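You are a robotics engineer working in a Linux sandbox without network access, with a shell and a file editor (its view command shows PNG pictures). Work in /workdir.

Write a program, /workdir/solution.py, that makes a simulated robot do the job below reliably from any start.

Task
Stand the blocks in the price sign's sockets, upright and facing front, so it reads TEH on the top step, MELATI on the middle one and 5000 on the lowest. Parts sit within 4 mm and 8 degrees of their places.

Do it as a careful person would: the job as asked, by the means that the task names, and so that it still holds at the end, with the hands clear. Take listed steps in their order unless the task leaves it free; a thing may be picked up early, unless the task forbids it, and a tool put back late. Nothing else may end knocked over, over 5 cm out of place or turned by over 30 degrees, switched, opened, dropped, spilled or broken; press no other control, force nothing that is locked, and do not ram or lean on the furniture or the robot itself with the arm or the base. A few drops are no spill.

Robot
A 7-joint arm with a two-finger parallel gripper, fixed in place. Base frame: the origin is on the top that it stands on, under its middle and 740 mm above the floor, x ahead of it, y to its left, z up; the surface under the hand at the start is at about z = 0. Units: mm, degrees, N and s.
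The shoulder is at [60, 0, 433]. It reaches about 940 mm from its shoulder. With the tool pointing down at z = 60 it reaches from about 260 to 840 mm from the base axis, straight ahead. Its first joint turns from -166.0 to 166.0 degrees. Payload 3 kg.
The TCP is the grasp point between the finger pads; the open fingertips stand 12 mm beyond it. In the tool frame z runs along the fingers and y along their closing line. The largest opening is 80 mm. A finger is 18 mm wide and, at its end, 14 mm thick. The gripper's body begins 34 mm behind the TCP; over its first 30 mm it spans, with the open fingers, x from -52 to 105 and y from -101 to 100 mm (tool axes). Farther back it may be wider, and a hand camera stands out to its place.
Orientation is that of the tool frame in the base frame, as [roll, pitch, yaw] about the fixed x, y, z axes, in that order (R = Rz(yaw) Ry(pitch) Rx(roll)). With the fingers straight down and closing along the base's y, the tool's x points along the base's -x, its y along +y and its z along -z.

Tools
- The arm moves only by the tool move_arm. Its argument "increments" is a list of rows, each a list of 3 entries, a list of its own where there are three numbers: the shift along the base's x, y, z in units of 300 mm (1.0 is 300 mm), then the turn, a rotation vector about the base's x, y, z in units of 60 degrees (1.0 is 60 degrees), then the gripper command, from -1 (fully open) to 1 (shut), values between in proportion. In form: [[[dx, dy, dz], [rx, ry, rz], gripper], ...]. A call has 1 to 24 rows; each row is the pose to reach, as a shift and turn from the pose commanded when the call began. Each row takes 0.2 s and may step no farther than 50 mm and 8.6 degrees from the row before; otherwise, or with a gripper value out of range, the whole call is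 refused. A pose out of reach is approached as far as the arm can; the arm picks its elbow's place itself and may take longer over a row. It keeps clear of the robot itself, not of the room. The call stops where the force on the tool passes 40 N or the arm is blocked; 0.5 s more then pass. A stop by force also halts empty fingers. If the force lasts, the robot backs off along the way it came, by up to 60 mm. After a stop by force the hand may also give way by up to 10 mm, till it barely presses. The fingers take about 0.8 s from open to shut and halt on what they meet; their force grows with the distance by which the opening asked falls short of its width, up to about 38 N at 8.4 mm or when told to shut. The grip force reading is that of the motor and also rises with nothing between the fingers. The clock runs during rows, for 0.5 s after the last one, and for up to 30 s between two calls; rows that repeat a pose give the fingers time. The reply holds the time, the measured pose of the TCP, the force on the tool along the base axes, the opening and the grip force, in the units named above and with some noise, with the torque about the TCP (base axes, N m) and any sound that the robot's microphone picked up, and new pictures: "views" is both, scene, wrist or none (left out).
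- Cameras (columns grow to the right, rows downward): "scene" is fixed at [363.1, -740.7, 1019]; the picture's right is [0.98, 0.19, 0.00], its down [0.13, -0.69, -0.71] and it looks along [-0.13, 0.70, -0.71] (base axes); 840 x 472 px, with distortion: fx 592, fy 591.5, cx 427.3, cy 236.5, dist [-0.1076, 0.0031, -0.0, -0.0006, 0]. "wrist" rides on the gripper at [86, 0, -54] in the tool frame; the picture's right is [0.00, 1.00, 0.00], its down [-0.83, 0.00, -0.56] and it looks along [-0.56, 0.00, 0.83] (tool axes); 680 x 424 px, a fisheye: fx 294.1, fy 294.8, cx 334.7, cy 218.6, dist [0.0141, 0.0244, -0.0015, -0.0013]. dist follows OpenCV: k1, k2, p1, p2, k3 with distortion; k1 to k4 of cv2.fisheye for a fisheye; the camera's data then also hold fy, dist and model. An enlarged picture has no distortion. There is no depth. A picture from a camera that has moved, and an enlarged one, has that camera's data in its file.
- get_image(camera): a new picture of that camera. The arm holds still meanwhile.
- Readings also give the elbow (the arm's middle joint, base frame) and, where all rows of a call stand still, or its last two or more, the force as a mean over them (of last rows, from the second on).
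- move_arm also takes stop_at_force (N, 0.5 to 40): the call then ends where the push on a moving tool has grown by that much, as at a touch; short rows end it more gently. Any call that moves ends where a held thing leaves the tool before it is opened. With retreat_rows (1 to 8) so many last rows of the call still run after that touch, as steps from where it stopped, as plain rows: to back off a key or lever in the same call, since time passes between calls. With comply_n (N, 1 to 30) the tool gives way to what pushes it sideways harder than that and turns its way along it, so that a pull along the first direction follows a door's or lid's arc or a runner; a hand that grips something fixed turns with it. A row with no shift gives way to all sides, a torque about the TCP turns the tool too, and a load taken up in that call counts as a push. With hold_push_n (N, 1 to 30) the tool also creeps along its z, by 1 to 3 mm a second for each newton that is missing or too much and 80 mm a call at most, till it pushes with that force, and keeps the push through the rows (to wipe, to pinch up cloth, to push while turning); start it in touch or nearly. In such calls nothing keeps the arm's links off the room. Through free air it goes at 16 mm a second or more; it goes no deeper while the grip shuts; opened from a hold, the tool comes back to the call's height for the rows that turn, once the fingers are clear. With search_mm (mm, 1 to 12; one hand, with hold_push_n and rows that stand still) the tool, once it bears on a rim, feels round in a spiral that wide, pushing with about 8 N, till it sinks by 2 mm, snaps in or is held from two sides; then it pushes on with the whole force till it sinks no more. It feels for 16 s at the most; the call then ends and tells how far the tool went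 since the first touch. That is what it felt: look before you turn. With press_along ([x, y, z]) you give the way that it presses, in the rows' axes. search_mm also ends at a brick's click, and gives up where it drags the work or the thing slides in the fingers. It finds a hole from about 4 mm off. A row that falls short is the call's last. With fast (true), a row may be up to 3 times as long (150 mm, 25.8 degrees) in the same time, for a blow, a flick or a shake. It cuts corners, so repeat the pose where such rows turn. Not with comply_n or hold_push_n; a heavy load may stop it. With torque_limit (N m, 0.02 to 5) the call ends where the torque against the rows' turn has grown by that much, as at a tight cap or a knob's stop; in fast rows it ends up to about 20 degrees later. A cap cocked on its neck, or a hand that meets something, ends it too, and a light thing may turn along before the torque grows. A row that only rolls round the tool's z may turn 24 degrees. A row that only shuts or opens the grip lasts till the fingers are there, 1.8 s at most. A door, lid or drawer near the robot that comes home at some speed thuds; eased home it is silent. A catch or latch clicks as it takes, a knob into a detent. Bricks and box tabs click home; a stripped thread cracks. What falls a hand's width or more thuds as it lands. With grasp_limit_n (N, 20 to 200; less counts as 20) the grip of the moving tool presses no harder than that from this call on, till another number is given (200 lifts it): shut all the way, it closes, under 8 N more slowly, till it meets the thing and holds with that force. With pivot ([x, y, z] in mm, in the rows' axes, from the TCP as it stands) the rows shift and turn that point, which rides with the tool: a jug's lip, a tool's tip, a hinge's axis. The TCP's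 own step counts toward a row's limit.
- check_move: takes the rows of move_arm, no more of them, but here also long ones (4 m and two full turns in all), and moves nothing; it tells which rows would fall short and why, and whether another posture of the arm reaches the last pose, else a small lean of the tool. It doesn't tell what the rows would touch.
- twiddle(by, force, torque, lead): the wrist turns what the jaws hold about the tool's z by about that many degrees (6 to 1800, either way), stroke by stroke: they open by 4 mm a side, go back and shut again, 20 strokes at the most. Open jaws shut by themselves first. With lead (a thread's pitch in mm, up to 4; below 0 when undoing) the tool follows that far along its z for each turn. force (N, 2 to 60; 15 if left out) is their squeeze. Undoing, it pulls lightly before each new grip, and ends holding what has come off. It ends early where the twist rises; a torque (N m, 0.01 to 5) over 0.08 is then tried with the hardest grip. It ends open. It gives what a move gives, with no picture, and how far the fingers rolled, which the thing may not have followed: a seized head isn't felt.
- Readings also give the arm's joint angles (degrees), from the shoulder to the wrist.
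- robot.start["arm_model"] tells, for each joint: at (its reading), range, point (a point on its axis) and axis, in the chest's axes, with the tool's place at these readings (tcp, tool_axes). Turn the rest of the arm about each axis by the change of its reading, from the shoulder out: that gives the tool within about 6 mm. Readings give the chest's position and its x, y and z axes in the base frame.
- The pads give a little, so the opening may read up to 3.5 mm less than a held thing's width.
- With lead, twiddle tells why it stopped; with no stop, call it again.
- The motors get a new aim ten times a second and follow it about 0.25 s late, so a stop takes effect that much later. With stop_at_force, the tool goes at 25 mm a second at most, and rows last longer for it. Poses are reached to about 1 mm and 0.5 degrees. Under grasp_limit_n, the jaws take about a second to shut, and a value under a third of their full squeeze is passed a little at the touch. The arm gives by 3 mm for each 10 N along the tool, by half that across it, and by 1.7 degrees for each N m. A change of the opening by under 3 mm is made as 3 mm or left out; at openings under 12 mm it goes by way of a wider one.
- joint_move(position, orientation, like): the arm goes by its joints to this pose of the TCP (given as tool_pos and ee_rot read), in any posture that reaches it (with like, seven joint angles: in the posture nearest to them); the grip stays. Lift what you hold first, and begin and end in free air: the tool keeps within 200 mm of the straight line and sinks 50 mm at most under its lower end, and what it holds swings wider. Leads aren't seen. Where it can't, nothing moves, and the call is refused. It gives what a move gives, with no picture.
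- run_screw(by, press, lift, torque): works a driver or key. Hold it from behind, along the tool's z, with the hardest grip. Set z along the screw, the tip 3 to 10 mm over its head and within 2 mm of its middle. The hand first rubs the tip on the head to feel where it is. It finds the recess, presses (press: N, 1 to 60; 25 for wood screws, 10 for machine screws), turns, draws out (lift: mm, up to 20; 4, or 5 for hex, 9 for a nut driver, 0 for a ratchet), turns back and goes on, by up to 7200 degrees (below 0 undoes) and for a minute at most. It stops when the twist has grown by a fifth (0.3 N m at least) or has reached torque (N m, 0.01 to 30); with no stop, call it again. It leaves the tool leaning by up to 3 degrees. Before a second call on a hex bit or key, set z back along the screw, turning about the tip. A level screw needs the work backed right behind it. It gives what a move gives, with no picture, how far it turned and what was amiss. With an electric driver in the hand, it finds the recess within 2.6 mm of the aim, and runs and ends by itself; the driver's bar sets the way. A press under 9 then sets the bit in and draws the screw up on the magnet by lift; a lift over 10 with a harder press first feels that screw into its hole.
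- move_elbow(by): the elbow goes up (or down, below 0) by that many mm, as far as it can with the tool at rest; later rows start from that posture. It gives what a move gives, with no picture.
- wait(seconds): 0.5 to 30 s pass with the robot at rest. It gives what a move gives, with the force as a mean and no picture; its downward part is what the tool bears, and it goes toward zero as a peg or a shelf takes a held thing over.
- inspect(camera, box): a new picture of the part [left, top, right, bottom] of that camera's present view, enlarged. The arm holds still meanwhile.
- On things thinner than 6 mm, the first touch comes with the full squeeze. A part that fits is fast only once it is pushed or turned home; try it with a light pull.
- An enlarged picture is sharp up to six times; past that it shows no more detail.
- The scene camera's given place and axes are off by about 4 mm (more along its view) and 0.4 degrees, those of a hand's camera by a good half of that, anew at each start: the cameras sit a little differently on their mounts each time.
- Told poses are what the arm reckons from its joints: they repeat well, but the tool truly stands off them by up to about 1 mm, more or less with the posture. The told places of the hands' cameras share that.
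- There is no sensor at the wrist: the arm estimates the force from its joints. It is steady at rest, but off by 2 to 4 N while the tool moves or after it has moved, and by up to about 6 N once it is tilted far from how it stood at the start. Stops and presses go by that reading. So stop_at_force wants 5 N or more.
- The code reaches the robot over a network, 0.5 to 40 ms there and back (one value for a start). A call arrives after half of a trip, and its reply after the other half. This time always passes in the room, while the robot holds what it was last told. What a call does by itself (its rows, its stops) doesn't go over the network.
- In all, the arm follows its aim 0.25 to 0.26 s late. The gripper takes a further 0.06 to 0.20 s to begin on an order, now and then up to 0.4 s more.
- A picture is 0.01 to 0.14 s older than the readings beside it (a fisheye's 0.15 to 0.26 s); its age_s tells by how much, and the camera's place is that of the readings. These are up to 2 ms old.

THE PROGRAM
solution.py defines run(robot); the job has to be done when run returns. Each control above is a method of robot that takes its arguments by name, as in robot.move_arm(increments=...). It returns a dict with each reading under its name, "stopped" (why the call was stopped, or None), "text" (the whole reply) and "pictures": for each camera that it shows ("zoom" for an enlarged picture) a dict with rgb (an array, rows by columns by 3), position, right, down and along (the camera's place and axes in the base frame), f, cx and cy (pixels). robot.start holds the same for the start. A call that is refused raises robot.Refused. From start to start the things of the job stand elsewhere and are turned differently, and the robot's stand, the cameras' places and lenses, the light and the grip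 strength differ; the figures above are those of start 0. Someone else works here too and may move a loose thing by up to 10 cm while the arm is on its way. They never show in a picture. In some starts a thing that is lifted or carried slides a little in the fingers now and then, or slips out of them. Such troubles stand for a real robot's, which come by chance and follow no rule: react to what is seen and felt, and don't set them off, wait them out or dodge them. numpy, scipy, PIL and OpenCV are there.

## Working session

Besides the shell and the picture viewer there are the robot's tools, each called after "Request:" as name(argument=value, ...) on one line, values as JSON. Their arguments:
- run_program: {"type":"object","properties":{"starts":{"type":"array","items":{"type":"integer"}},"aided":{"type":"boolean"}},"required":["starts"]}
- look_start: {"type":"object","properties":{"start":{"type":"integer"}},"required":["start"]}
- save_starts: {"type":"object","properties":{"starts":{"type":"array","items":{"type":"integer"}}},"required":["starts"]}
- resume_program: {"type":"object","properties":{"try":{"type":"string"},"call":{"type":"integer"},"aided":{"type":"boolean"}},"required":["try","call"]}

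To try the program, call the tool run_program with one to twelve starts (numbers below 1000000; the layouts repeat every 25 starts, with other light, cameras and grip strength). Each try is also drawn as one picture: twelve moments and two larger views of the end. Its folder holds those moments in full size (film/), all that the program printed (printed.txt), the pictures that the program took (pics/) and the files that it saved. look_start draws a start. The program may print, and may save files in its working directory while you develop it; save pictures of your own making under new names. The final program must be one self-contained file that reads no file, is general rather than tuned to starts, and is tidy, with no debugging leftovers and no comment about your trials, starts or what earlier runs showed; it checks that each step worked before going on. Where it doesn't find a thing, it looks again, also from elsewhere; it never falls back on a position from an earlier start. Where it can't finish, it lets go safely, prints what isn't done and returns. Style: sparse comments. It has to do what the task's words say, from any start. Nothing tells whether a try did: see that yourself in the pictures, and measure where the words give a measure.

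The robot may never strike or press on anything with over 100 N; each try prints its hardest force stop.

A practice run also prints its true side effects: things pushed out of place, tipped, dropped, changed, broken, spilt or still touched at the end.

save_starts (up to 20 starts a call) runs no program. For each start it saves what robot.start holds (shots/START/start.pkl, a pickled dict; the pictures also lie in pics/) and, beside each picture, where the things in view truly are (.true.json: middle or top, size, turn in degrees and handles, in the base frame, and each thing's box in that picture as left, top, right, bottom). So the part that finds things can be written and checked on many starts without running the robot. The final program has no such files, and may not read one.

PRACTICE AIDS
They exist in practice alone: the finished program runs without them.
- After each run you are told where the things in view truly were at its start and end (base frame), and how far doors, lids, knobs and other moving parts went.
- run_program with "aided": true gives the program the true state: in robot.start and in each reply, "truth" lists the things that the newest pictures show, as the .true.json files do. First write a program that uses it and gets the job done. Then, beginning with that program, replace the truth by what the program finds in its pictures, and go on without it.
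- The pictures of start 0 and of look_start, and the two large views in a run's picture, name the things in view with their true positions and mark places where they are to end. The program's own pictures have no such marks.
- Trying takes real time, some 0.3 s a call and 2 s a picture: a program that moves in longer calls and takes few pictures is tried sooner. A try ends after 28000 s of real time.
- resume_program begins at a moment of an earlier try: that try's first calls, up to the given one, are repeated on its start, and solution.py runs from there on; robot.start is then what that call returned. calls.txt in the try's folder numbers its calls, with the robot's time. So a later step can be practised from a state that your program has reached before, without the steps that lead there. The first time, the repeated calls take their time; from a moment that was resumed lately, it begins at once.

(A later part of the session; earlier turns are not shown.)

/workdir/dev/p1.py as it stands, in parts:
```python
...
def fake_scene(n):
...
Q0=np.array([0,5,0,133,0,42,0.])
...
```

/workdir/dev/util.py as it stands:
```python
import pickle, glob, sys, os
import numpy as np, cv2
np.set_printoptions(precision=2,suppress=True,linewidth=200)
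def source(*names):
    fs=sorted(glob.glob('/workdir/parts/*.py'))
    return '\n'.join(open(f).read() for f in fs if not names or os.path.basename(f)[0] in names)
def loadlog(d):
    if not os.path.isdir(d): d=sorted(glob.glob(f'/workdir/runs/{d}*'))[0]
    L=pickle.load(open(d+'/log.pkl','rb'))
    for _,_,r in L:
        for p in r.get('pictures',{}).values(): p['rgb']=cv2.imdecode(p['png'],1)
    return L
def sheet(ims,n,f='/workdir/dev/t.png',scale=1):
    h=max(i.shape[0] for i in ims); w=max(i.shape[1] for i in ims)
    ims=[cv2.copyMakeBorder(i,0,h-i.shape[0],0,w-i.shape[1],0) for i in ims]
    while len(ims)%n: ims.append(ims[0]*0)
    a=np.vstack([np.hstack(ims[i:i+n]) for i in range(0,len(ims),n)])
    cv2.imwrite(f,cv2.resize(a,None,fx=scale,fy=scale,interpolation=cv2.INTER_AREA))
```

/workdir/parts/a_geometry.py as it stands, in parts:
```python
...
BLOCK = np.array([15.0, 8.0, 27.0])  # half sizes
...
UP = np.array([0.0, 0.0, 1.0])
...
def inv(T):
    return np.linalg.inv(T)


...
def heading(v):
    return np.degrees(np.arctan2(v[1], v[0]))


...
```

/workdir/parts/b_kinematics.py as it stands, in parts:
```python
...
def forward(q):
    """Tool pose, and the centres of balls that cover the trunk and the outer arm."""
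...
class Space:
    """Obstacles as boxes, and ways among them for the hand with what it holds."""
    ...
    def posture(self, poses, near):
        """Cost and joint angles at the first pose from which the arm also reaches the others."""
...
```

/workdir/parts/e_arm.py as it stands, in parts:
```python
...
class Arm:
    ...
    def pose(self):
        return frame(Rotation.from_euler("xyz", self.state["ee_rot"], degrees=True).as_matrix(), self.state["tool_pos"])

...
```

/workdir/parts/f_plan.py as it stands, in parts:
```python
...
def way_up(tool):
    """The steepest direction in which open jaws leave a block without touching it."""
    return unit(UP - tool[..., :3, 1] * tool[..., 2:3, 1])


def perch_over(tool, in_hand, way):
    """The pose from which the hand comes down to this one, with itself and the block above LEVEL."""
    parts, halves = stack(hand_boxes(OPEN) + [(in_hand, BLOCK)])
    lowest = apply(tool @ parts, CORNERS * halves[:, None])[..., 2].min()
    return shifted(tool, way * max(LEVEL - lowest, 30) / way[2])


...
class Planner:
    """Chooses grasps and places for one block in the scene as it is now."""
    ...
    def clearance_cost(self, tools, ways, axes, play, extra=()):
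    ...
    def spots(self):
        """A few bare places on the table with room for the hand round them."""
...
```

```bash
cd /workdir/dev; cat o2.txt | tail -4; kill -- -$(cat /tmp/bash_jobs.1000/05b7609c787c/pid); cat > p2.py <<'E'
from p1 import *
for n in (3,14):
  sc=fake_scene(n); b=[b for b in sc.blocks if b.glyph=='0'][2]; print(b.pose[:3,3],heading(b.pose[:,0]))
  pl=Planner(sc,b,Q0,[]); print(pl.spots())
  tools=b.pose@GRASPS
  for play in (16,7):
    c=pl.clearance_cost(tools,way_up(tools),GRASP_AXES,play,[(b.pose,BLOCK)]); ok=np.nonzero(np.isfinite(c))[0]
    print(play,len(ok))
    seen=set()
    for i in ok[np.argsort((c+GRASP_COSTS)[ok])]:
        if GRASP_DIRECTIONS[i] in seen: continue
        seen.add(GRASP_DIRECTIONS[i]); T=tools[i]; sp=Space(pl.obstacles,40); pe=perch_over(T,inv(GRASPS[i]),UP)
        if play==16 and GRASP_AXES[i]==0 or play==7 and GRASP_AXES[i]==0: print('  ','xyz'[GRASP_AXES[i]],T[:3,2],T[:3,0],GRASPS[i][:3,3],'low %.0f'%sp.posture([T],Q0)[0],'perch %.0f'%sp.posture([pe],Q0)[0],'both %.0f'%sp.posture([pe,T],Q0)[0])
print(forward(Q0)[0][:3,3])
E
python3 p2.py
```

```text
18 left [] 21s NOROUTE 5(y -10/-10):25 0:21 0:21 0>table0(y 10/10):8 0(y 10/10):25 M E L(y -10/-10) A(y 20/20) T(y 10/10) I(y -10/-10) T(y -10/-10) E(y -10/-10):8 H(y -20/-20):8
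19 left [] 25s NOROUTE 0:21 0:21 0(y 10/10):25 5>table0(y -30/-30) 5:21 M(y -10/-10) E L(y -20/-20) A(y 20/20) T I(y 10/10) T(y 10/10) E(y 10/10):8 H(y 20/20):8
20 left [] 30s 5(y 10/10):25 0(y 10/10):25 0(y -10/-10):25 0>table0(y -10/-10) 0(y -10/-10):25 M E L(y 10/10) T(y 20/20) I(y 10/10) A>table0(x 50/50):21 A(y 10/10) T(x 40/40):8 E(y 30/30):8 H(y -10/-10):8
21 left [] 21s 5(y -10/-10):25 0:21 0:21 0(y 10/10):25 M E L(y -10/-10) A(y -10/-10) T:21 I(y 30/30):21 T(y -10/-10) E(y 10/10):8 H
[272.13 -84.75  31.  ] -86.03
[array([ 40., 480.,   0.]), array([-80., 420.,   0.]), array([480., 240.,   0.])]
16 534
   x [-0. -0. -1.] [ 1.    0.07 -0.  ] [ 0.  0. 21.] low 82 perch 127 both inf
   x [-0. -0. -1.] [-1.   -0.07  0.  ] [ 0.  0. 21.] low 88 perch 136 both inf
   x [-0.17 -0.01 -0.98] [-0.98 -0.07  0.17] [ 0.  0. 21.] low 46 perch inf both inf
   x [-0.17 -0.01 -0.98] [ 0.98  0.07 -0.17] [ 0.  0. 21.] low 64 perch inf both inf
   x [ 0.17  0.01 -0.98] [0.98 0.07 0.17] [ 0.  0. 21.] low 90 perch 101 both inf
   x [ 0.17  0.01 -0.98] [-0.98 -0.07 -0.17] [ 0.  0. 21.] low 103 perch 104 both inf
   x [ 0.34  0.02 -0.94] [0.94 0.07 0.34] [ 0.  -6.5 21. ] low inf perch inf both inf
   x [-0.34 -0.02 -0.94] [ 0.94  0.07 -0.34] [ 0.   6.5 21. ] low 60 perch 120 both inf
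   x [-0.34 -0.02 -0.94] [-0.94 -0.07  0.34] [ 0.   6.5 21. ] low 28 perch 95 both inf
   x [-0.5  -0.03 -0.87] [ 0.86  0.06 -0.5 ] [ 0.   6.5 21. ] low 54 perch 69 both 124
   x [-0.5  -0.03 -0.87] [-0.86 -0.06  0.5 ] [ 0.   6.5 21. ] low 16 perch 31 both 87
   x [ 0.5   0.03 -0.87] [0.86 0.06 0.5 ] [ 0.  -6.5 21. ] low inf perch inf both inf
   x [ 0.34  0.02 -0.94] [-0.94 -0.07 -0.34] [ 0.   6.5 25. ] low 149 perch inf both inf
   x [-0.64 -0.04 -0.77] [ 0.76  0.05 -0.64] [ 0.   6.5 21. ] low 53 perch 83 both 98
   x [ 0.64  0.04 -0.77] [0.76 0.05 0.64] [ 0.  -6.5 25. ] low inf perch inf both inf
   x [-0.64 -0.04 -0.77] [-0.76 -0.05  0.64] [ 0.  0. 25.] low 15 perch 30 both 72
   x [ 0.5   0.03 -0.87] [-0.86 -0.06 -0.5 ] [ 0.   6.5 25. ] low inf perch inf both inf
   x [-0.76 -0.05 -0.64] [ 0.64  0.04 -0.77] [ 0.  9. 25.] low 51 perch 52 both 53
7 534
   x [-0. -0. -1.] [-1.   -0.07  0.  ] [ 0.  0. 21.] low 88 perch 136 both inf
   x [-0. -0. -1.] [ 1.    0.07 -0.  ] [ 0.  0. 21.] low 82 perch 127 both inf
   x [-0.17 -0.01 -0.98] [-0.98 -0.07  0.17] [ 0.  0. 21.] low 46 perch inf both inf
   x [-0.17 -0.01 -0.98] [ 0.98  0.07 -0.17] [ 0.  0. 21.] low 64 perch inf both inf
   x [ 0.17  0.01 -0.98] [-0.98 -0.07 -0.17] [ 0.  0. 21.] low 103 perch 104 both inf
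   x [ 0.17  0.01 -0.98] [0.98 0.07 0.17] [ 0.  0. 21.] low 90 perch 101 both inf
   x [-0.34 -0.02 -0.94] [ 0.94  0.07 -0.34] [ 0.  0. 21.] low 61 perch 140 both inf
   x [-0.34 -0.02 -0.94] [-0.94 -0.07  0.34] [ 0.  0. 21.] low 31 perch 113 both inf
   x [ 0.34  0.02 -0.94] [0.94 0.07 0.34] [ 0.  0. 21.] low 151 perch inf both inf
   x [ 0.34  0.02 -0.94] [-0.94 -0.07 -0.34] [ 0.  0. 21.] low 167 perch inf both inf
   x [-0.5  -0.03 -0.87] [-0.86 -0.06  0.5 ] [ 0.   6.5 21. ] low 16 perch 31 both 87
   x [-0.5  -0.03 -0.87] [ 0.86  0.06 -0.5 ] [ 0.   6.5 21. ] low 54 perch 69 both 124
   x [ 0.5   0.03 -0.87] [0.86 0.06 0.5 ] [ 0.  -6.5 21. ] low inf perch inf both inf
   x [-0.64 -0.04 -0.77] [ 0.76  0.05 -0.64] [ 0.  9. 15.] low 53 perch 62 both 62
   x [ 0.64  0.04 -0.77] [0.76 0.05 0.64] [ 0.  -6.5 25. ] low inf perch inf both inf
   x [-0.64 -0.04 -0.77] [-0.76 -0.05  0.64] [ 0.  0. 25.] low 15 perch 30 both 72
   x [ 0.5   0.03 -0.87] [-0.86 -0.06 -0.5 ] [ 0.   6.5 25. ] low inf perch inf both inf
   x [-0.76 -0.05 -0.64] [ 0.64  0.04 -0.77] [ 0.  9. 25.] low 51 perch 52 both 53
[ 260.63 -190.53   31.  ] -86.62
[array([ 40., 480.,   0.]), array([-80., 420.,   0.]), array([480., 220.,   0.])]
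16 553
   x [-0. -0. -1.] [ 1.    0.06 -0.  ] [ 0.  0. 21.] low 73 perch 125 both 150
   x [-0. -0. -1.] [-1.   -0.06  0.  ] [ 0.  0. 21.] low 46 perch 127 both 192
   x [-0.17 -0.01 -0.98] [-0.98 -0.06  0.17] [ 0.  0. 21.] low 32 perch 86 both inf
   x [-0.17 -0.01 -0.98] [ 0.98  0.06 -0.17] [ 0.  0. 21.] low 48 perch 110 both inf
   x [ 0.17  0.01 -0.98] [0.98 0.06 0.17] [ 0.  0. 21.] low 79 perch 94 both 108
   x [ 0.17  0.01 -0.98] [-0.98 -0.06 -0.17] [ 0.  0. 21.] low 96 perch 94 both 106
   x [ 0.34  0.02 -0.94] [-0.94 -0.06 -0.34] [ 0.  -6.5 21. ] low 101 perch 100 both 111
   x [ 0.34  0.02 -0.94] [0.94 0.06 0.34] [ 0.  -6.5 21. ] low 79 perch 116 both 119
   x [-0.34 -0.02 -0.94] [ 0.94  0.06 -0.34] [ 0.   6.5 21. ] low 63 perch 91 both 91
   x [-0.34 -0.02 -0.94] [-0.94 -0.06  0.34] [ 0.   6.5 21. ] low 22 perch 41 both 90
   x [-0.5  -0.03 -0.87] [-0.86 -0.05  0.5 ] [ 0.   6.5 21. ] low 22 perch 29 both 71
   x [-0.5  -0.03 -0.87] [ 0.86  0.05 -0.5 ] [ 0.   6.5 21. ] low 61 perch 76 both 85
   x [ 0.5   0.03 -0.87] [0.86 0.05 0.5 ] [ 0.  -6.5 21. ] low 102 perch 139 both 160
   x [ 0.5   0.03 -0.87] [-0.86 -0.05 -0.5 ] [ 0.  -6.5 21. ] low 125 perch 132 both 150
   x [-0.64 -0.04 -0.77] [ 0.76  0.05 -0.64] [ 0.   6.5 21. ] low 59 perch 65 both 65
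   x [ 0.64  0.04 -0.77] [-0.76 -0.05 -0.64] [ 0.  -6.5 25. ] low 139 perch 157 both 185
   x [ 0.64  0.04 -0.77] [0.76 0.05 0.64] [ 0.  -6.5 25. ] low 115 perch 165 both 194
   x [-0.64 -0.04 -0.77] [-0.76 -0.05  0.64] [ 0.  0. 25.] low 22 perch 24 both 24
   x [-0.76 -0.05 -0.64] [ 0.64  0.04 -0.77] [ 0.  9. 25.] low 57 perch 57 both 60
7 553
   x [-0. -0. -1.] [ 1.    0.06 -0.  ] [ 0.  0. 21.] low 73 perch 125 both 150
   x [-0. -0. -1.] [-1.   -0.06  0.  ] [ 0.  0. 21.] low 46 perch 127 both 192
   x [-0.17 -0.01 -0.98] [ 0.98  0.06 -0.17] [ 0.  0. 21.] low 48 perch 110 both inf
   x [-0.17 -0.01 -0.98] [-0.98 -0.06  0.17] [ 0.  0. 21.] low 32 perch 86 both inf
   x [ 0.17  0.01 -0.98] [-0.98 -0.06 -0.17] [ 0.  0. 21.] low 96 perch 94 both 106
   x [ 0.17  0.01 -0.98] [0.98 0.06 0.17] [ 0.  0. 21.] low 79 perch 94 both 108
   x [ 0.34  0.02 -0.94] [0.94 0.06 0.34] [ 0.  0. 21.] low 79 perch 113 both 116
   x [ 0.34  0.02 -0.94] [-0.94 -0.06 -0.34] [ 0.  0. 21.] low 101 perch 96 both 109
   x [-0.34 -0.02 -0.94] [ 0.94  0.06 -0.34] [ 0.  0. 21.] low 61 perch 94 both 94
   x [-0.34 -0.02 -0.94] [-0.94 -0.06  0.34] [ 0.  0. 21.] low 23 perch 44 both 94
   x [ 0.5   0.03 -0.87] [0.86 0.05 0.5 ] [ 0.  -6.5 21. ] low 102 perch 139 both 160
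   x [-0.5  -0.03 -0.87] [-0.86 -0.05  0.5 ] [ 0.   6.5 21. ] low 22 perch 29 both 71
   x [-0.5  -0.03 -0.87] [ 0.86  0.05 -0.5 ] [ 0.   6.5 21. ] low 61 perch 76 both 85
   x [ 0.5   0.03 -0.87] [-0.86 -0.05 -0.5 ] [ 0.  -6.5 21. ] low 125 perch 132 both 150
   x [-0.64 -0.04 -0.77] [ 0.76  0.05 -0.64] [ 0.  9. 15.] low 59 perch 65 both 65
   x [ 0.64  0.04 -0.77] [0.76 0.05 0.64] [ 0.  -6.5 25. ] low 115 perch 165 both 194
   x [ 0.64  0.04 -0.77] [-0.76 -0.05 -0.64] [ 0.  -6.5 25. ] low 139 perch 157 both 185
   x [-0.64 -0.04 -0.77] [-0.76 -0.05  0.64] [ 0.  0. 25.] low 22 perch 24 both 24
   x [-0.76 -0.05 -0.64] [ 0.64  0.04 -0.77] [ 0.  9. 25.] low 57 perch 57 both 60
[575.98   0.   303.44]
```

```bash
cd /workdir; ls -la . parts dev; wc -l parts/*; cat parts/a_geometry.py parts/b_kinematics.py
```

```text
.:
total 60
drwxr-xr-x  8 agent agent  4096 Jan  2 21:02 .
drwxr-xr-x 22 root  root   4096 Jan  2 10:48 ..
drwxr-xr-x  2 agent agent  4096 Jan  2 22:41 dev
drwxr-xr-x  2 agent agent  4096 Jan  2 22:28 parts
drwxr-xr-x  2 agent agent  4096 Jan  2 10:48 pics
drwxr-xr-x 19 agent agent  4096 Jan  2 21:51 runs
drwxr-xr-x 30 agent agent  4096 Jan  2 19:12 shots
-rw-r--r--  1 agent agent 27190 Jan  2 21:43 solution.py
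drwxr-xr-x  3 agent agent  4096 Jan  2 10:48 start0

dev:
total 55036
drwxr-xr-x 2 agent agent     4096 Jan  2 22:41 .
drwxr-xr-x 8 agent agent     4096 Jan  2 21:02 ..
-rw-r--r-- 1 agent agent      997 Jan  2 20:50 cam.py
-rw-r--r-- 1 agent agent     2074 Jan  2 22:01 col.py
-rw-r--r-- 1 agent agent     6781 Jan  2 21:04 exp3.py
-rw-r--r-- 1 agent agent     1735 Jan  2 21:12 exp4.py
-rw-r--r-- 1 agent agent     1611 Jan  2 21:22 exp5.py
-rw-r--r-- 1 agent agent      668 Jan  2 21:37 exp6.py
-rw-r--r-- 1 agent agent     6807 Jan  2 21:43 exp7.py
-rw-r--r-- 1 agent agent     1842 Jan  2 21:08 exparm.py
-rw-r--r-- 1 agent agent 41316019 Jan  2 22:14 faces.pkl
-rw-r--r-- 1 agent agent     1790 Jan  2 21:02 feas.py
-rw-r--r-- 1 agent agent     2766 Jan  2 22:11 fix.pkl
-rw-r--r-- 1 agent agent     1022 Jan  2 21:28 jm.py
-rw-r--r-- 1 agent agent     1814 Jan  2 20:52 kin.py
-rw-r--r-- 1 agent agent    61284 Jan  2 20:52 layouts.pkl
-rw-r--r-- 1 agent agent     1202 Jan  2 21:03 log.py
-rw-r--r-- 1 agent agent     1247 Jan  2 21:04 mktruth.py
-rw-r--r-- 1 agent agent     2043 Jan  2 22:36 o1.txt
-rw-r--r-- 1 agent agent     1478 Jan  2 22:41 o2.txt
-rw-r--r-- 1 agent agent     2680 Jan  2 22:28 p1.py
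-rw-r--r-- 1 agent agent      864 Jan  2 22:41 p2.py
-rw-r--r-- 1 agent agent  2841657 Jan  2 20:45 sc0.png
-rw-r--r-- 1 agent agent  2979436 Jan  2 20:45 sc18.png
-rw-r--r-- 1 agent agent  2844223 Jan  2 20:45 sc9.png
-rw-r--r-- 1 agent agent     1397 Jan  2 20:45 sheet.py
-rw-r--r-- 1 agent agent   827411 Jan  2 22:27 t.png
-rw-r--r-- 1 agent agent     5001 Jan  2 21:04 truth.py
-rw-r--r-- 1 agent agent      919 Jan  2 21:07 util.py
-rw-r--r-- 1 agent agent      778 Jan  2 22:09 v1.py
-rw-r--r-- 1 agent agent      905 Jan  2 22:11 v2.py
-rw-r--r-- 1 agent agent     1523 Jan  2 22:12 v3.py
-rw-r--r-- 1 agent agent     1881 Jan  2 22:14 v4.py
-rw-r--r-- 1 agent agent     1491 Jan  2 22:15 v5.py
-rw-r--r-- 1 agent agent     1716 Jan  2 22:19 v6.py
-rw-r--r-- 1 agent agent      640 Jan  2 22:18 v7.py
-rw-r--r-- 1 agent agent     2842 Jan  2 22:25 v8.py
-rw-r--r-- 1 agent agent     1583 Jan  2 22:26 v9.py
-rw-r--r-- 1 agent agent     1804 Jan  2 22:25 vt.py
-rw-r--r-- 1 agent agent  2692925 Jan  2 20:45 wr0.png
-rw-r--r-- 1 agent agent  2632702 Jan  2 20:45 wr12.png

parts:
total 92
drwxr-xr-x 2 agent agent  4096 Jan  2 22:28 .
drwxr-xr-x 8 agent agent  4096 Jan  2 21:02 ..
-rw-r--r-- 1 agent agent  4316 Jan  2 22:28 a_geometry.py
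-rw-r--r-- 1 agent agent  8018 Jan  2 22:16 b_kinematics.py
-rw-r--r-- 1 agent agent 15144 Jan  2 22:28 c_vision.py
-rw-r--r-- 1 agent agent 12465 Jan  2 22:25 d_scene.py
-rw-r--r-- 1 agent agent  6380 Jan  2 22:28 e_arm.py
-rw-r--r-- 1 agent agent  9379 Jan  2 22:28 f_plan.py
-rw-r--r-- 1 agent agent 14270 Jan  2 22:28 g_job.py
  126 parts/a_geometry.py
  160 parts/b_kinematics.py
  286 parts/c_vision.py
  240 parts/d_scene.py
  137 parts/e_arm.py
  170 parts/f_plan.py
  300 parts/g_job.py
 1419 total
"""Sets the letter and number blocks into the sockets of the stepped price sign."""
import itertools

import cv2
import numpy as np
from scipy.sparse.csgraph import dijkstra
from scipy.spatial.transform import Rotation

# Frames of blocks and stand: x in reading direction, y to the back, z up. Units: mm, degrees.
ROWS = ("5000", "MELATI", "TEH")  # lowest step first: the palm overhangs the steps above
BLOCK = np.array([15.0, 8.0, 27.0])  # half sizes
SOCKET_DEPTH = 12.0
SOCKET_PITCH = 38.0
STEP_LENGTH, STEP_DEPTH, STEP_TOPS = 250.0, 50.0, (26.0, 58.0, 90.0)
TRAY, TRAY_FLOOR, TRAY_RIM = np.array([120.0, 82.5]), 4.0, 13.0
SOCKETS = [(glyph, row, np.array([(i - (len(word) - 1) / 2) * SOCKET_PITCH,
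                                  STEP_DEPTH * row - 58.0, STEP_TOPS[row]]))
           for row, word in enumerate(ROWS) for i, glyph in enumerate(word)]
UP = np.array([0.0, 0.0, 1.0])
CORNERS = np.array(list(itertools.product((-1.0, 1.0), repeat=3)))


class Trouble(Exception):
    """A step didn't work; look again and try anew."""


# ---------------------------------------------------------------- geometry

def rot(axis, degrees):
    angle = np.radians(np.asarray(degrees, float))
    i, j = (axis + 1) % 3, (axis + 2) % 3
    R = np.zeros(angle.shape + (3, 3))
    R[..., axis, axis] = 1
    R[..., i, i] = R[..., j, j] = np.cos(angle)
    R[..., j, i] = np.sin(angle)
    R[..., i, j] = -np.sin(angle)
    return R


def frame(R=np.eye(3), p=(0, 0, 0)):
    R, p = np.asarray(R, float), np.asarray(p, float)
    T = np.zeros(np.broadcast_shapes(R.shape[:-2], p.shape[:-1]) + (4, 4))
    T[..., :3, :3], T[..., :3, 3], T[..., 3, 3] = R, p, 1
    return T


def inv(T):
    return np.linalg.inv(T)


def apply(T, points):
    return points @ np.swapaxes(T[..., :3, :3], -1, -2) + T[..., None, :3, 3]


def unit(v):
    return v / np.maximum(np.linalg.norm(v, axis=-1, keepdims=True), 1e-9)


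def shifted(T, by):
    return frame(T[..., :3, :3], T[..., :3, 3] + by)


def nudged(T, change):
    """T shifted by change[:3] and turned about its own origin by the rotation vector change[3:]."""
    turn = Rotation.from_rotvec(change[..., 3:], degrees=True).as_matrix()
    return frame(turn @ T[..., :3, :3], T[..., :3, 3] + change[..., :3])


def difference(A, B):
    """The change that nudges B to A."""
    turn = Rotation.from_matrix(A[:3, :3] @ B[:3, :3].T).as_rotvec(degrees=True)
    return np.r_[A[:3, 3] - B[:3, 3], turn]


def distance(A, B):
    return np.linalg.norm(A[..., :3, 3] - B[..., :3, 3], axis=-1)


def angle_between(a, b):
    return np.degrees(np.arccos(np.clip((unit(a) * unit(b)).sum(-1), -1, 1)))


def heading(v):
    return np.degrees(np.arctan2(v[1], v[0]))


def pointing_down(yaw, tilt=0.0, lean=0.0):
    return rot(2, yaw) @ rot(1, 180.0 + np.asarray(tilt)) @ rot(0, lean)


def box(low, high, T=np.eye(4)):
    low, high = np.array(low, float), np.array(high, float)
    return T @ frame(p=(low + high) / 2), np.abs(high - low) / 2


def stack(boxes):
    return (np.array([T for T, _ in boxes]).reshape(-1, 4, 4),
            np.array([half for _, half in boxes]).reshape(-1, 3))


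def point_gap(points, T, half):
    local = np.einsum("...ij,...i->...j", T[..., :3, :3], points - T[..., :3, 3])
    over = np.abs(local) - half
    return np.linalg.norm(np.maximum(over, 0), axis=-1) + np.minimum(over.max(-1), 0)


def box_gap(TA, half_a, TB, half_b):
    """Gap between pairs of boxes along their best separating axis."""
    A, B = TA[:, :3, :3].transpose(0, 2, 1), TB[:, :3, :3].transpose(0, 2, 1)
    axes = np.concatenate([A, B, np.cross(A[:, :, None], B[:, None]).reshape(-1, 9, 3)], 1)
    length = np.linalg.norm(axes, axis=-1)
    gap = (np.abs(axes @ (TA[:, :3, 3] - TB[:, :3, 3])[..., None])
           - np.abs(axes @ TA[:, :3, :3]) @ half_a[..., None]
           - np.abs(axes @ TB[:, :3, :3]) @ half_b[..., None])[..., 0]
    return np.where(length > 0.05, gap / np.maximum(length, 0.05), -np.inf).max(1)


def stand_boxes(T):
    return [box([-STEP_LENGTH / 2, STEP_DEPTH * (row - 1.5), 0],
                [STEP_LENGTH / 2, STEP_DEPTH * (row - 0.5), STEP_TOPS[row]], T) for row in range(3)]


def seat(stand, socket):
    """Pose of a block that stands in this socket."""
    return stand @ frame(p=SOCKETS[socket][2] + (BLOCK[2] - SOCKET_DEPTH) * UP)


# ---------------------------------------------------------------- the robot's body

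SHOULDER = np.array([60.0, 0.0, 433.0])
UPPER_ARM = np.array([82.5, 0.0, 316.0])
FOREARM = np.array([-82.5, 0.0, 384.0])
WRIST_TO_TCP = np.array([-88.0, 0.0, 207.0])
JOINT_RANGE = np.array([[-160, 160], [-95, 95], [-160, 160], [35, 171], [-160, 160], [-29, 125], [-204, 114]])
PLATE = box([-204, -136, 0], [144, 216, 100])
POLE = box([-210, 130, 100], [-126, 214, 1500])
TRUNK = box([-60, -90, 100], [150, 90, 500])
TABLE = box([-2000, -2000, -100], [2000, 2000, 0])
BODY_RADII = np.array([75, 62, 60, 60, 60, 60, 60, 60])
ARM_RADII = np.array([62, 62, 62, 60, 50, 35, 35, 50, 50, 48, 45])
OPEN = 80.0


def hand_boxes(opening):
    boxes = []
    for side in (1, -1):
        inner = side * opening / 2
        boxes += [box([-9, inner, -12], [9, inner + side * 14, 12]),
                  box([-11, inner + side * 2, -34], [11, inner + side * 27, -12])]
    return boxes + [box([-23, -101, -60], [23, 101, -34]), box([-32, -103, -112], [32, 103, -60]),
                    box([-52, -17, -82], [-28, 17, -45]), box([30, -7, -100], [90, 7, -68]),
                    box([-12, -13, -23], [12, 13, 0], frame(rot(1, -34), [86, 0, -54])),
                    box([-55, -104, -150], [55, 104, -112])]


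def forward(q):
    """Tool pose, and the centres of balls that cover the trunk and the outer arm."""
    R1 = rot(2, q[..., 0])
    R3 = R1 @ rot(1, q[..., 1]) @ rot(2, q[..., 2])
    R5 = R3 @ rot(1, q[..., 3]) @ rot(2, q[..., 4])
    R6 = R5 @ rot(1, q[..., 5])
    elbow = SHOULDER + R3 @ UPPER_ARM
    wrist = elbow + R3 @ rot(1, q[..., 3]) @ FOREARM
    body = np.stack([SHOULDER + R @ np.array(v, float) for R, v in (
        (R1, [0, 0, -290]), (R1, [0, 0, -215]), (R1, [0, 0, -140]), (R1, [0, -40, -70]),
        (R1, [0, -65, 0]), (R1, [0, 65, 0]), (R3, [0, 0, 100]), (R3, [0, 0, 190]))], -2)
    arm = np.stack([origin + R @ np.array(v, float) for origin, R, v in (
        (elbow, R3, [0, 55, 0]), (elbow, R3, [0, -55, 0]), (wrist, R5, [0, 0, -300]), (wrist, R5, [0, 0, -220]),
        (wrist, R5, [0, 45, -160]), (wrist, R5, [0, 80, -110]), (wrist, R5, [0, 90, -60]), (wrist, R5, [0, 75, 0]),
        (wrist, R5, [0, 0, 0]), (wrist, R6, [-88, 0, -35]), (wrist, R6, [-88, 0, 40]))], -2)
    return frame(R6 @ rot(2, q[..., 6]), wrist + R6 @ WRIST_TO_TCP), body, arm


def postures(T):
    """Joint angles that reach T, for a sweep of the last joint; NaN where there are none."""
    q7 = np.arange(JOINT_RANGE[6, 0], JOINT_RANGE[6, 1], 3.0)
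    R6 = T[:3, :3] @ rot(2, -q7)
    reach = T[:3, 3] - R6 @ WRIST_TO_TCP - SHOULDER
    reach6 = np.einsum("nij,ni->nj", R6, reach)
    a, b = np.linalg.norm(UPPER_ARM), np.linalg.norm(FOREARM)
    straight = angle_between(UPPER_ARM, FOREARM)
    with np.errstate(invalid="ignore"):
        q4 = straight + np.degrees(np.arccos(((reach ** 2).sum(1) - a * a - b * b) / (2 * a * b)))
        reach4 = rot(1, -q4) @ UPPER_ARM + FOREARM
        spread = np.arccos(reach4[:, 2] / np.hypot(reach6[:, 0], reach6[:, 2]))
    found = []
    for wrist, shoulder in itertools.product((1, -1), repeat=2):
        q6 = (np.degrees(wrist * spread - np.arctan2(reach6[:, 0], reach6[:, 2])) + 180) % 360 - 180
        reach5 = np.einsum("nij,nj->ni", rot(1, q6), reach6)
        q5 = (heading(reach4.T) - heading(reach5.T) + 180) % 360 - 180
        R3 = shoulder * R6 @ rot(1, -q6) @ rot(2, -q5) @ rot(1, -q4)
        q2 = shoulder * np.degrees(np.arccos(np.clip(shoulder * R3[:, 2, 2], -1, 1)))
        found.append(np.c_[heading(R3[:, :2, 2].T), q2, heading([-R3[:, 2, 0], R3[:, 2, 1]]), q4, q5, q6, q7])
    q = np.vstack(found)
    q[~((q >= JOINT_RANGE[:, 0]) & (q <= JOINT_RANGE[:, 1])).all(1)] = np.nan
    return q


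def awkwardness(q):
    room = np.minimum(q - JOINT_RANGE[:, 0], JOINT_RANGE[:, 1] - q)
    return (3 * np.maximum(10 - room, 0).sum(-1) + 0.3 * np.abs(q[..., 2]) + 0.3 * np.abs(q[..., 4])
            + np.maximum(-q[..., 1] - 20, 0))


class Space:
    """Obstacles as boxes, and ways among them for the hand with what it holds."""

    FAR = 30.0

    def __init__(self, obstacles, opening, held=None):
        self.obstacles = stack(obstacles)
        self.hand = stack(hand_boxes(opening) + ([] if held is None else [(held, BLOCK)]))

    def hand_gap(self, T):
        parts, halves = T[:, None] @ self.hand[0], self.hand[1]
        rough = point_gap(parts[:, :, None, :3, 3], *self.obstacles) - np.linalg.norm(halves, axis=1)[:, None]
        i, j, k = np.nonzero(rough < self.FAR)
        gap = np.full(len(T), self.FAR)
        np.minimum.at(gap, i, box_gap(parts[i, j], halves[j], self.obstacles[0][k], self.obstacles[1][k]))
        return gap

    def arm_gap(self, q):
        T, body, arm = forward(q)
        room = point_gap(arm[:, :, None], *self.obstacles).min(2) - ARM_RADII - 10
        hand = point_gap(body[:, :, None], (T[:, None] @ self.hand[0])[:, None], self.hand[1]).min(2) - BODY_RADII
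        own = np.linalg.norm(body[:, :, None] - arm[:, None, 4:], axis=-1) - BODY_RADII[:, None] - ARM_RADII[4:]
        return np.minimum.reduce([room.min(1), hand.min(1) - 28, own.min((1, 2)) - 22, arm[:, 0, 2] - 380])

    def posture(self, poses, near):
        """Cost and joint angles at the first pose from which the arm also reaches the others."""
        q = np.array([postures(T) for T in poses])
        q = q[:, np.abs(q - q[0]).max((0, 2)) < 45]
        if q.size == 0:
            return np.inf, None
        gap = self.arm_gap(q.reshape(-1, 7)).reshape(q.shape[:2]).min(0)
        cost = awkwardness(q).max(0) + 2 * np.maximum(25 - gap, 0) + 0.25 * np.linalg.norm(q[0] - near, axis=1)
        cost[gap < 3] = np.inf
        return cost.min(), q[0, cost.argmin()]

    def hop_is_clear(self, a, b):
        q = np.linspace(a, b, int(np.abs(b - a).max() / 2.5) + 3)
        T = forward(q)[0]
        p = T[:, :3, 3]
        astray = np.linalg.norm(p - np.linspace(p[0], p[-1], len(p)), axis=1).max()
        if astray > 150 or p[:, 2].min() < min(p[0, 2], p[-1, 2]) - 35:
            return False
        if angle_between(T[:, :3, 2], -UP).max() > angle_between(T[[0, -1], :3, 2], -UP).max() + 25:
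            return False
        gap = np.minimum(self.hand_gap(T), self.arm_gap(q))
        need = np.minimum(gap[0] - 4 + 0.1 * distance(T, T[0]), gap[-1] - 4 + 0.1 * distance(T, T[-1]))
        return bool((gap >= np.minimum(need, 18)).all())

    def route(self, a, b):
        """Postures to go through from a to b, found lazily in a graph of raised postures."""
        if self.hop_is_clear(a, b):
            return [b]
        nodes = [a, b]
        for share, rise, out in itertools.product((0, 0.25, 0.5, 0.75, 1), (25, 70, 150), (0, 0.25, 0.6)):
            q = a + share * (b - a)
            T = forward(q)[0]
            radial = (T[:3, 3] - SHOULDER) * [1, 1, 0]
            level = np.interp(share, [0, 1], forward(np.array([a, b]))[0][:, 2, 3])
            T = shifted(T, (level + rise - T[2, 3]) * UP + out * (430 * unit(radial) - radial))
            options = postures(T)
            options = options[np.isfinite(options[:, 0])]
            if len(options) and self.hand_gap(T[None])[0] > 12:
                cost = np.linalg.norm(options - q, axis=1) + 5 * np.maximum(20 - self.arm_gap(options), 0)
                nodes.append(options[cost.argmin()])
        nodes = np.array(nodes)
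        length = np.linalg.norm(nodes[:, None] - nodes, axis=-1) + 20
        checked = set()
        while True:
            way = [1]
            before = dijkstra(length, indices=0, return_predecessors=True)[1]
            while way[0] > 0:
                way.insert(0, before[way[0]])
            if way[0] < 0:
                return None
            for i, j in zip(way, way[1:]):
                if (i, j) not in checked and not self.hop_is_clear(nodes[i], nodes[j]):
                    length[i, j] = 0
                    break
                checked.add((i, j))
            else:
                return list(nodes[way[1:]])
```

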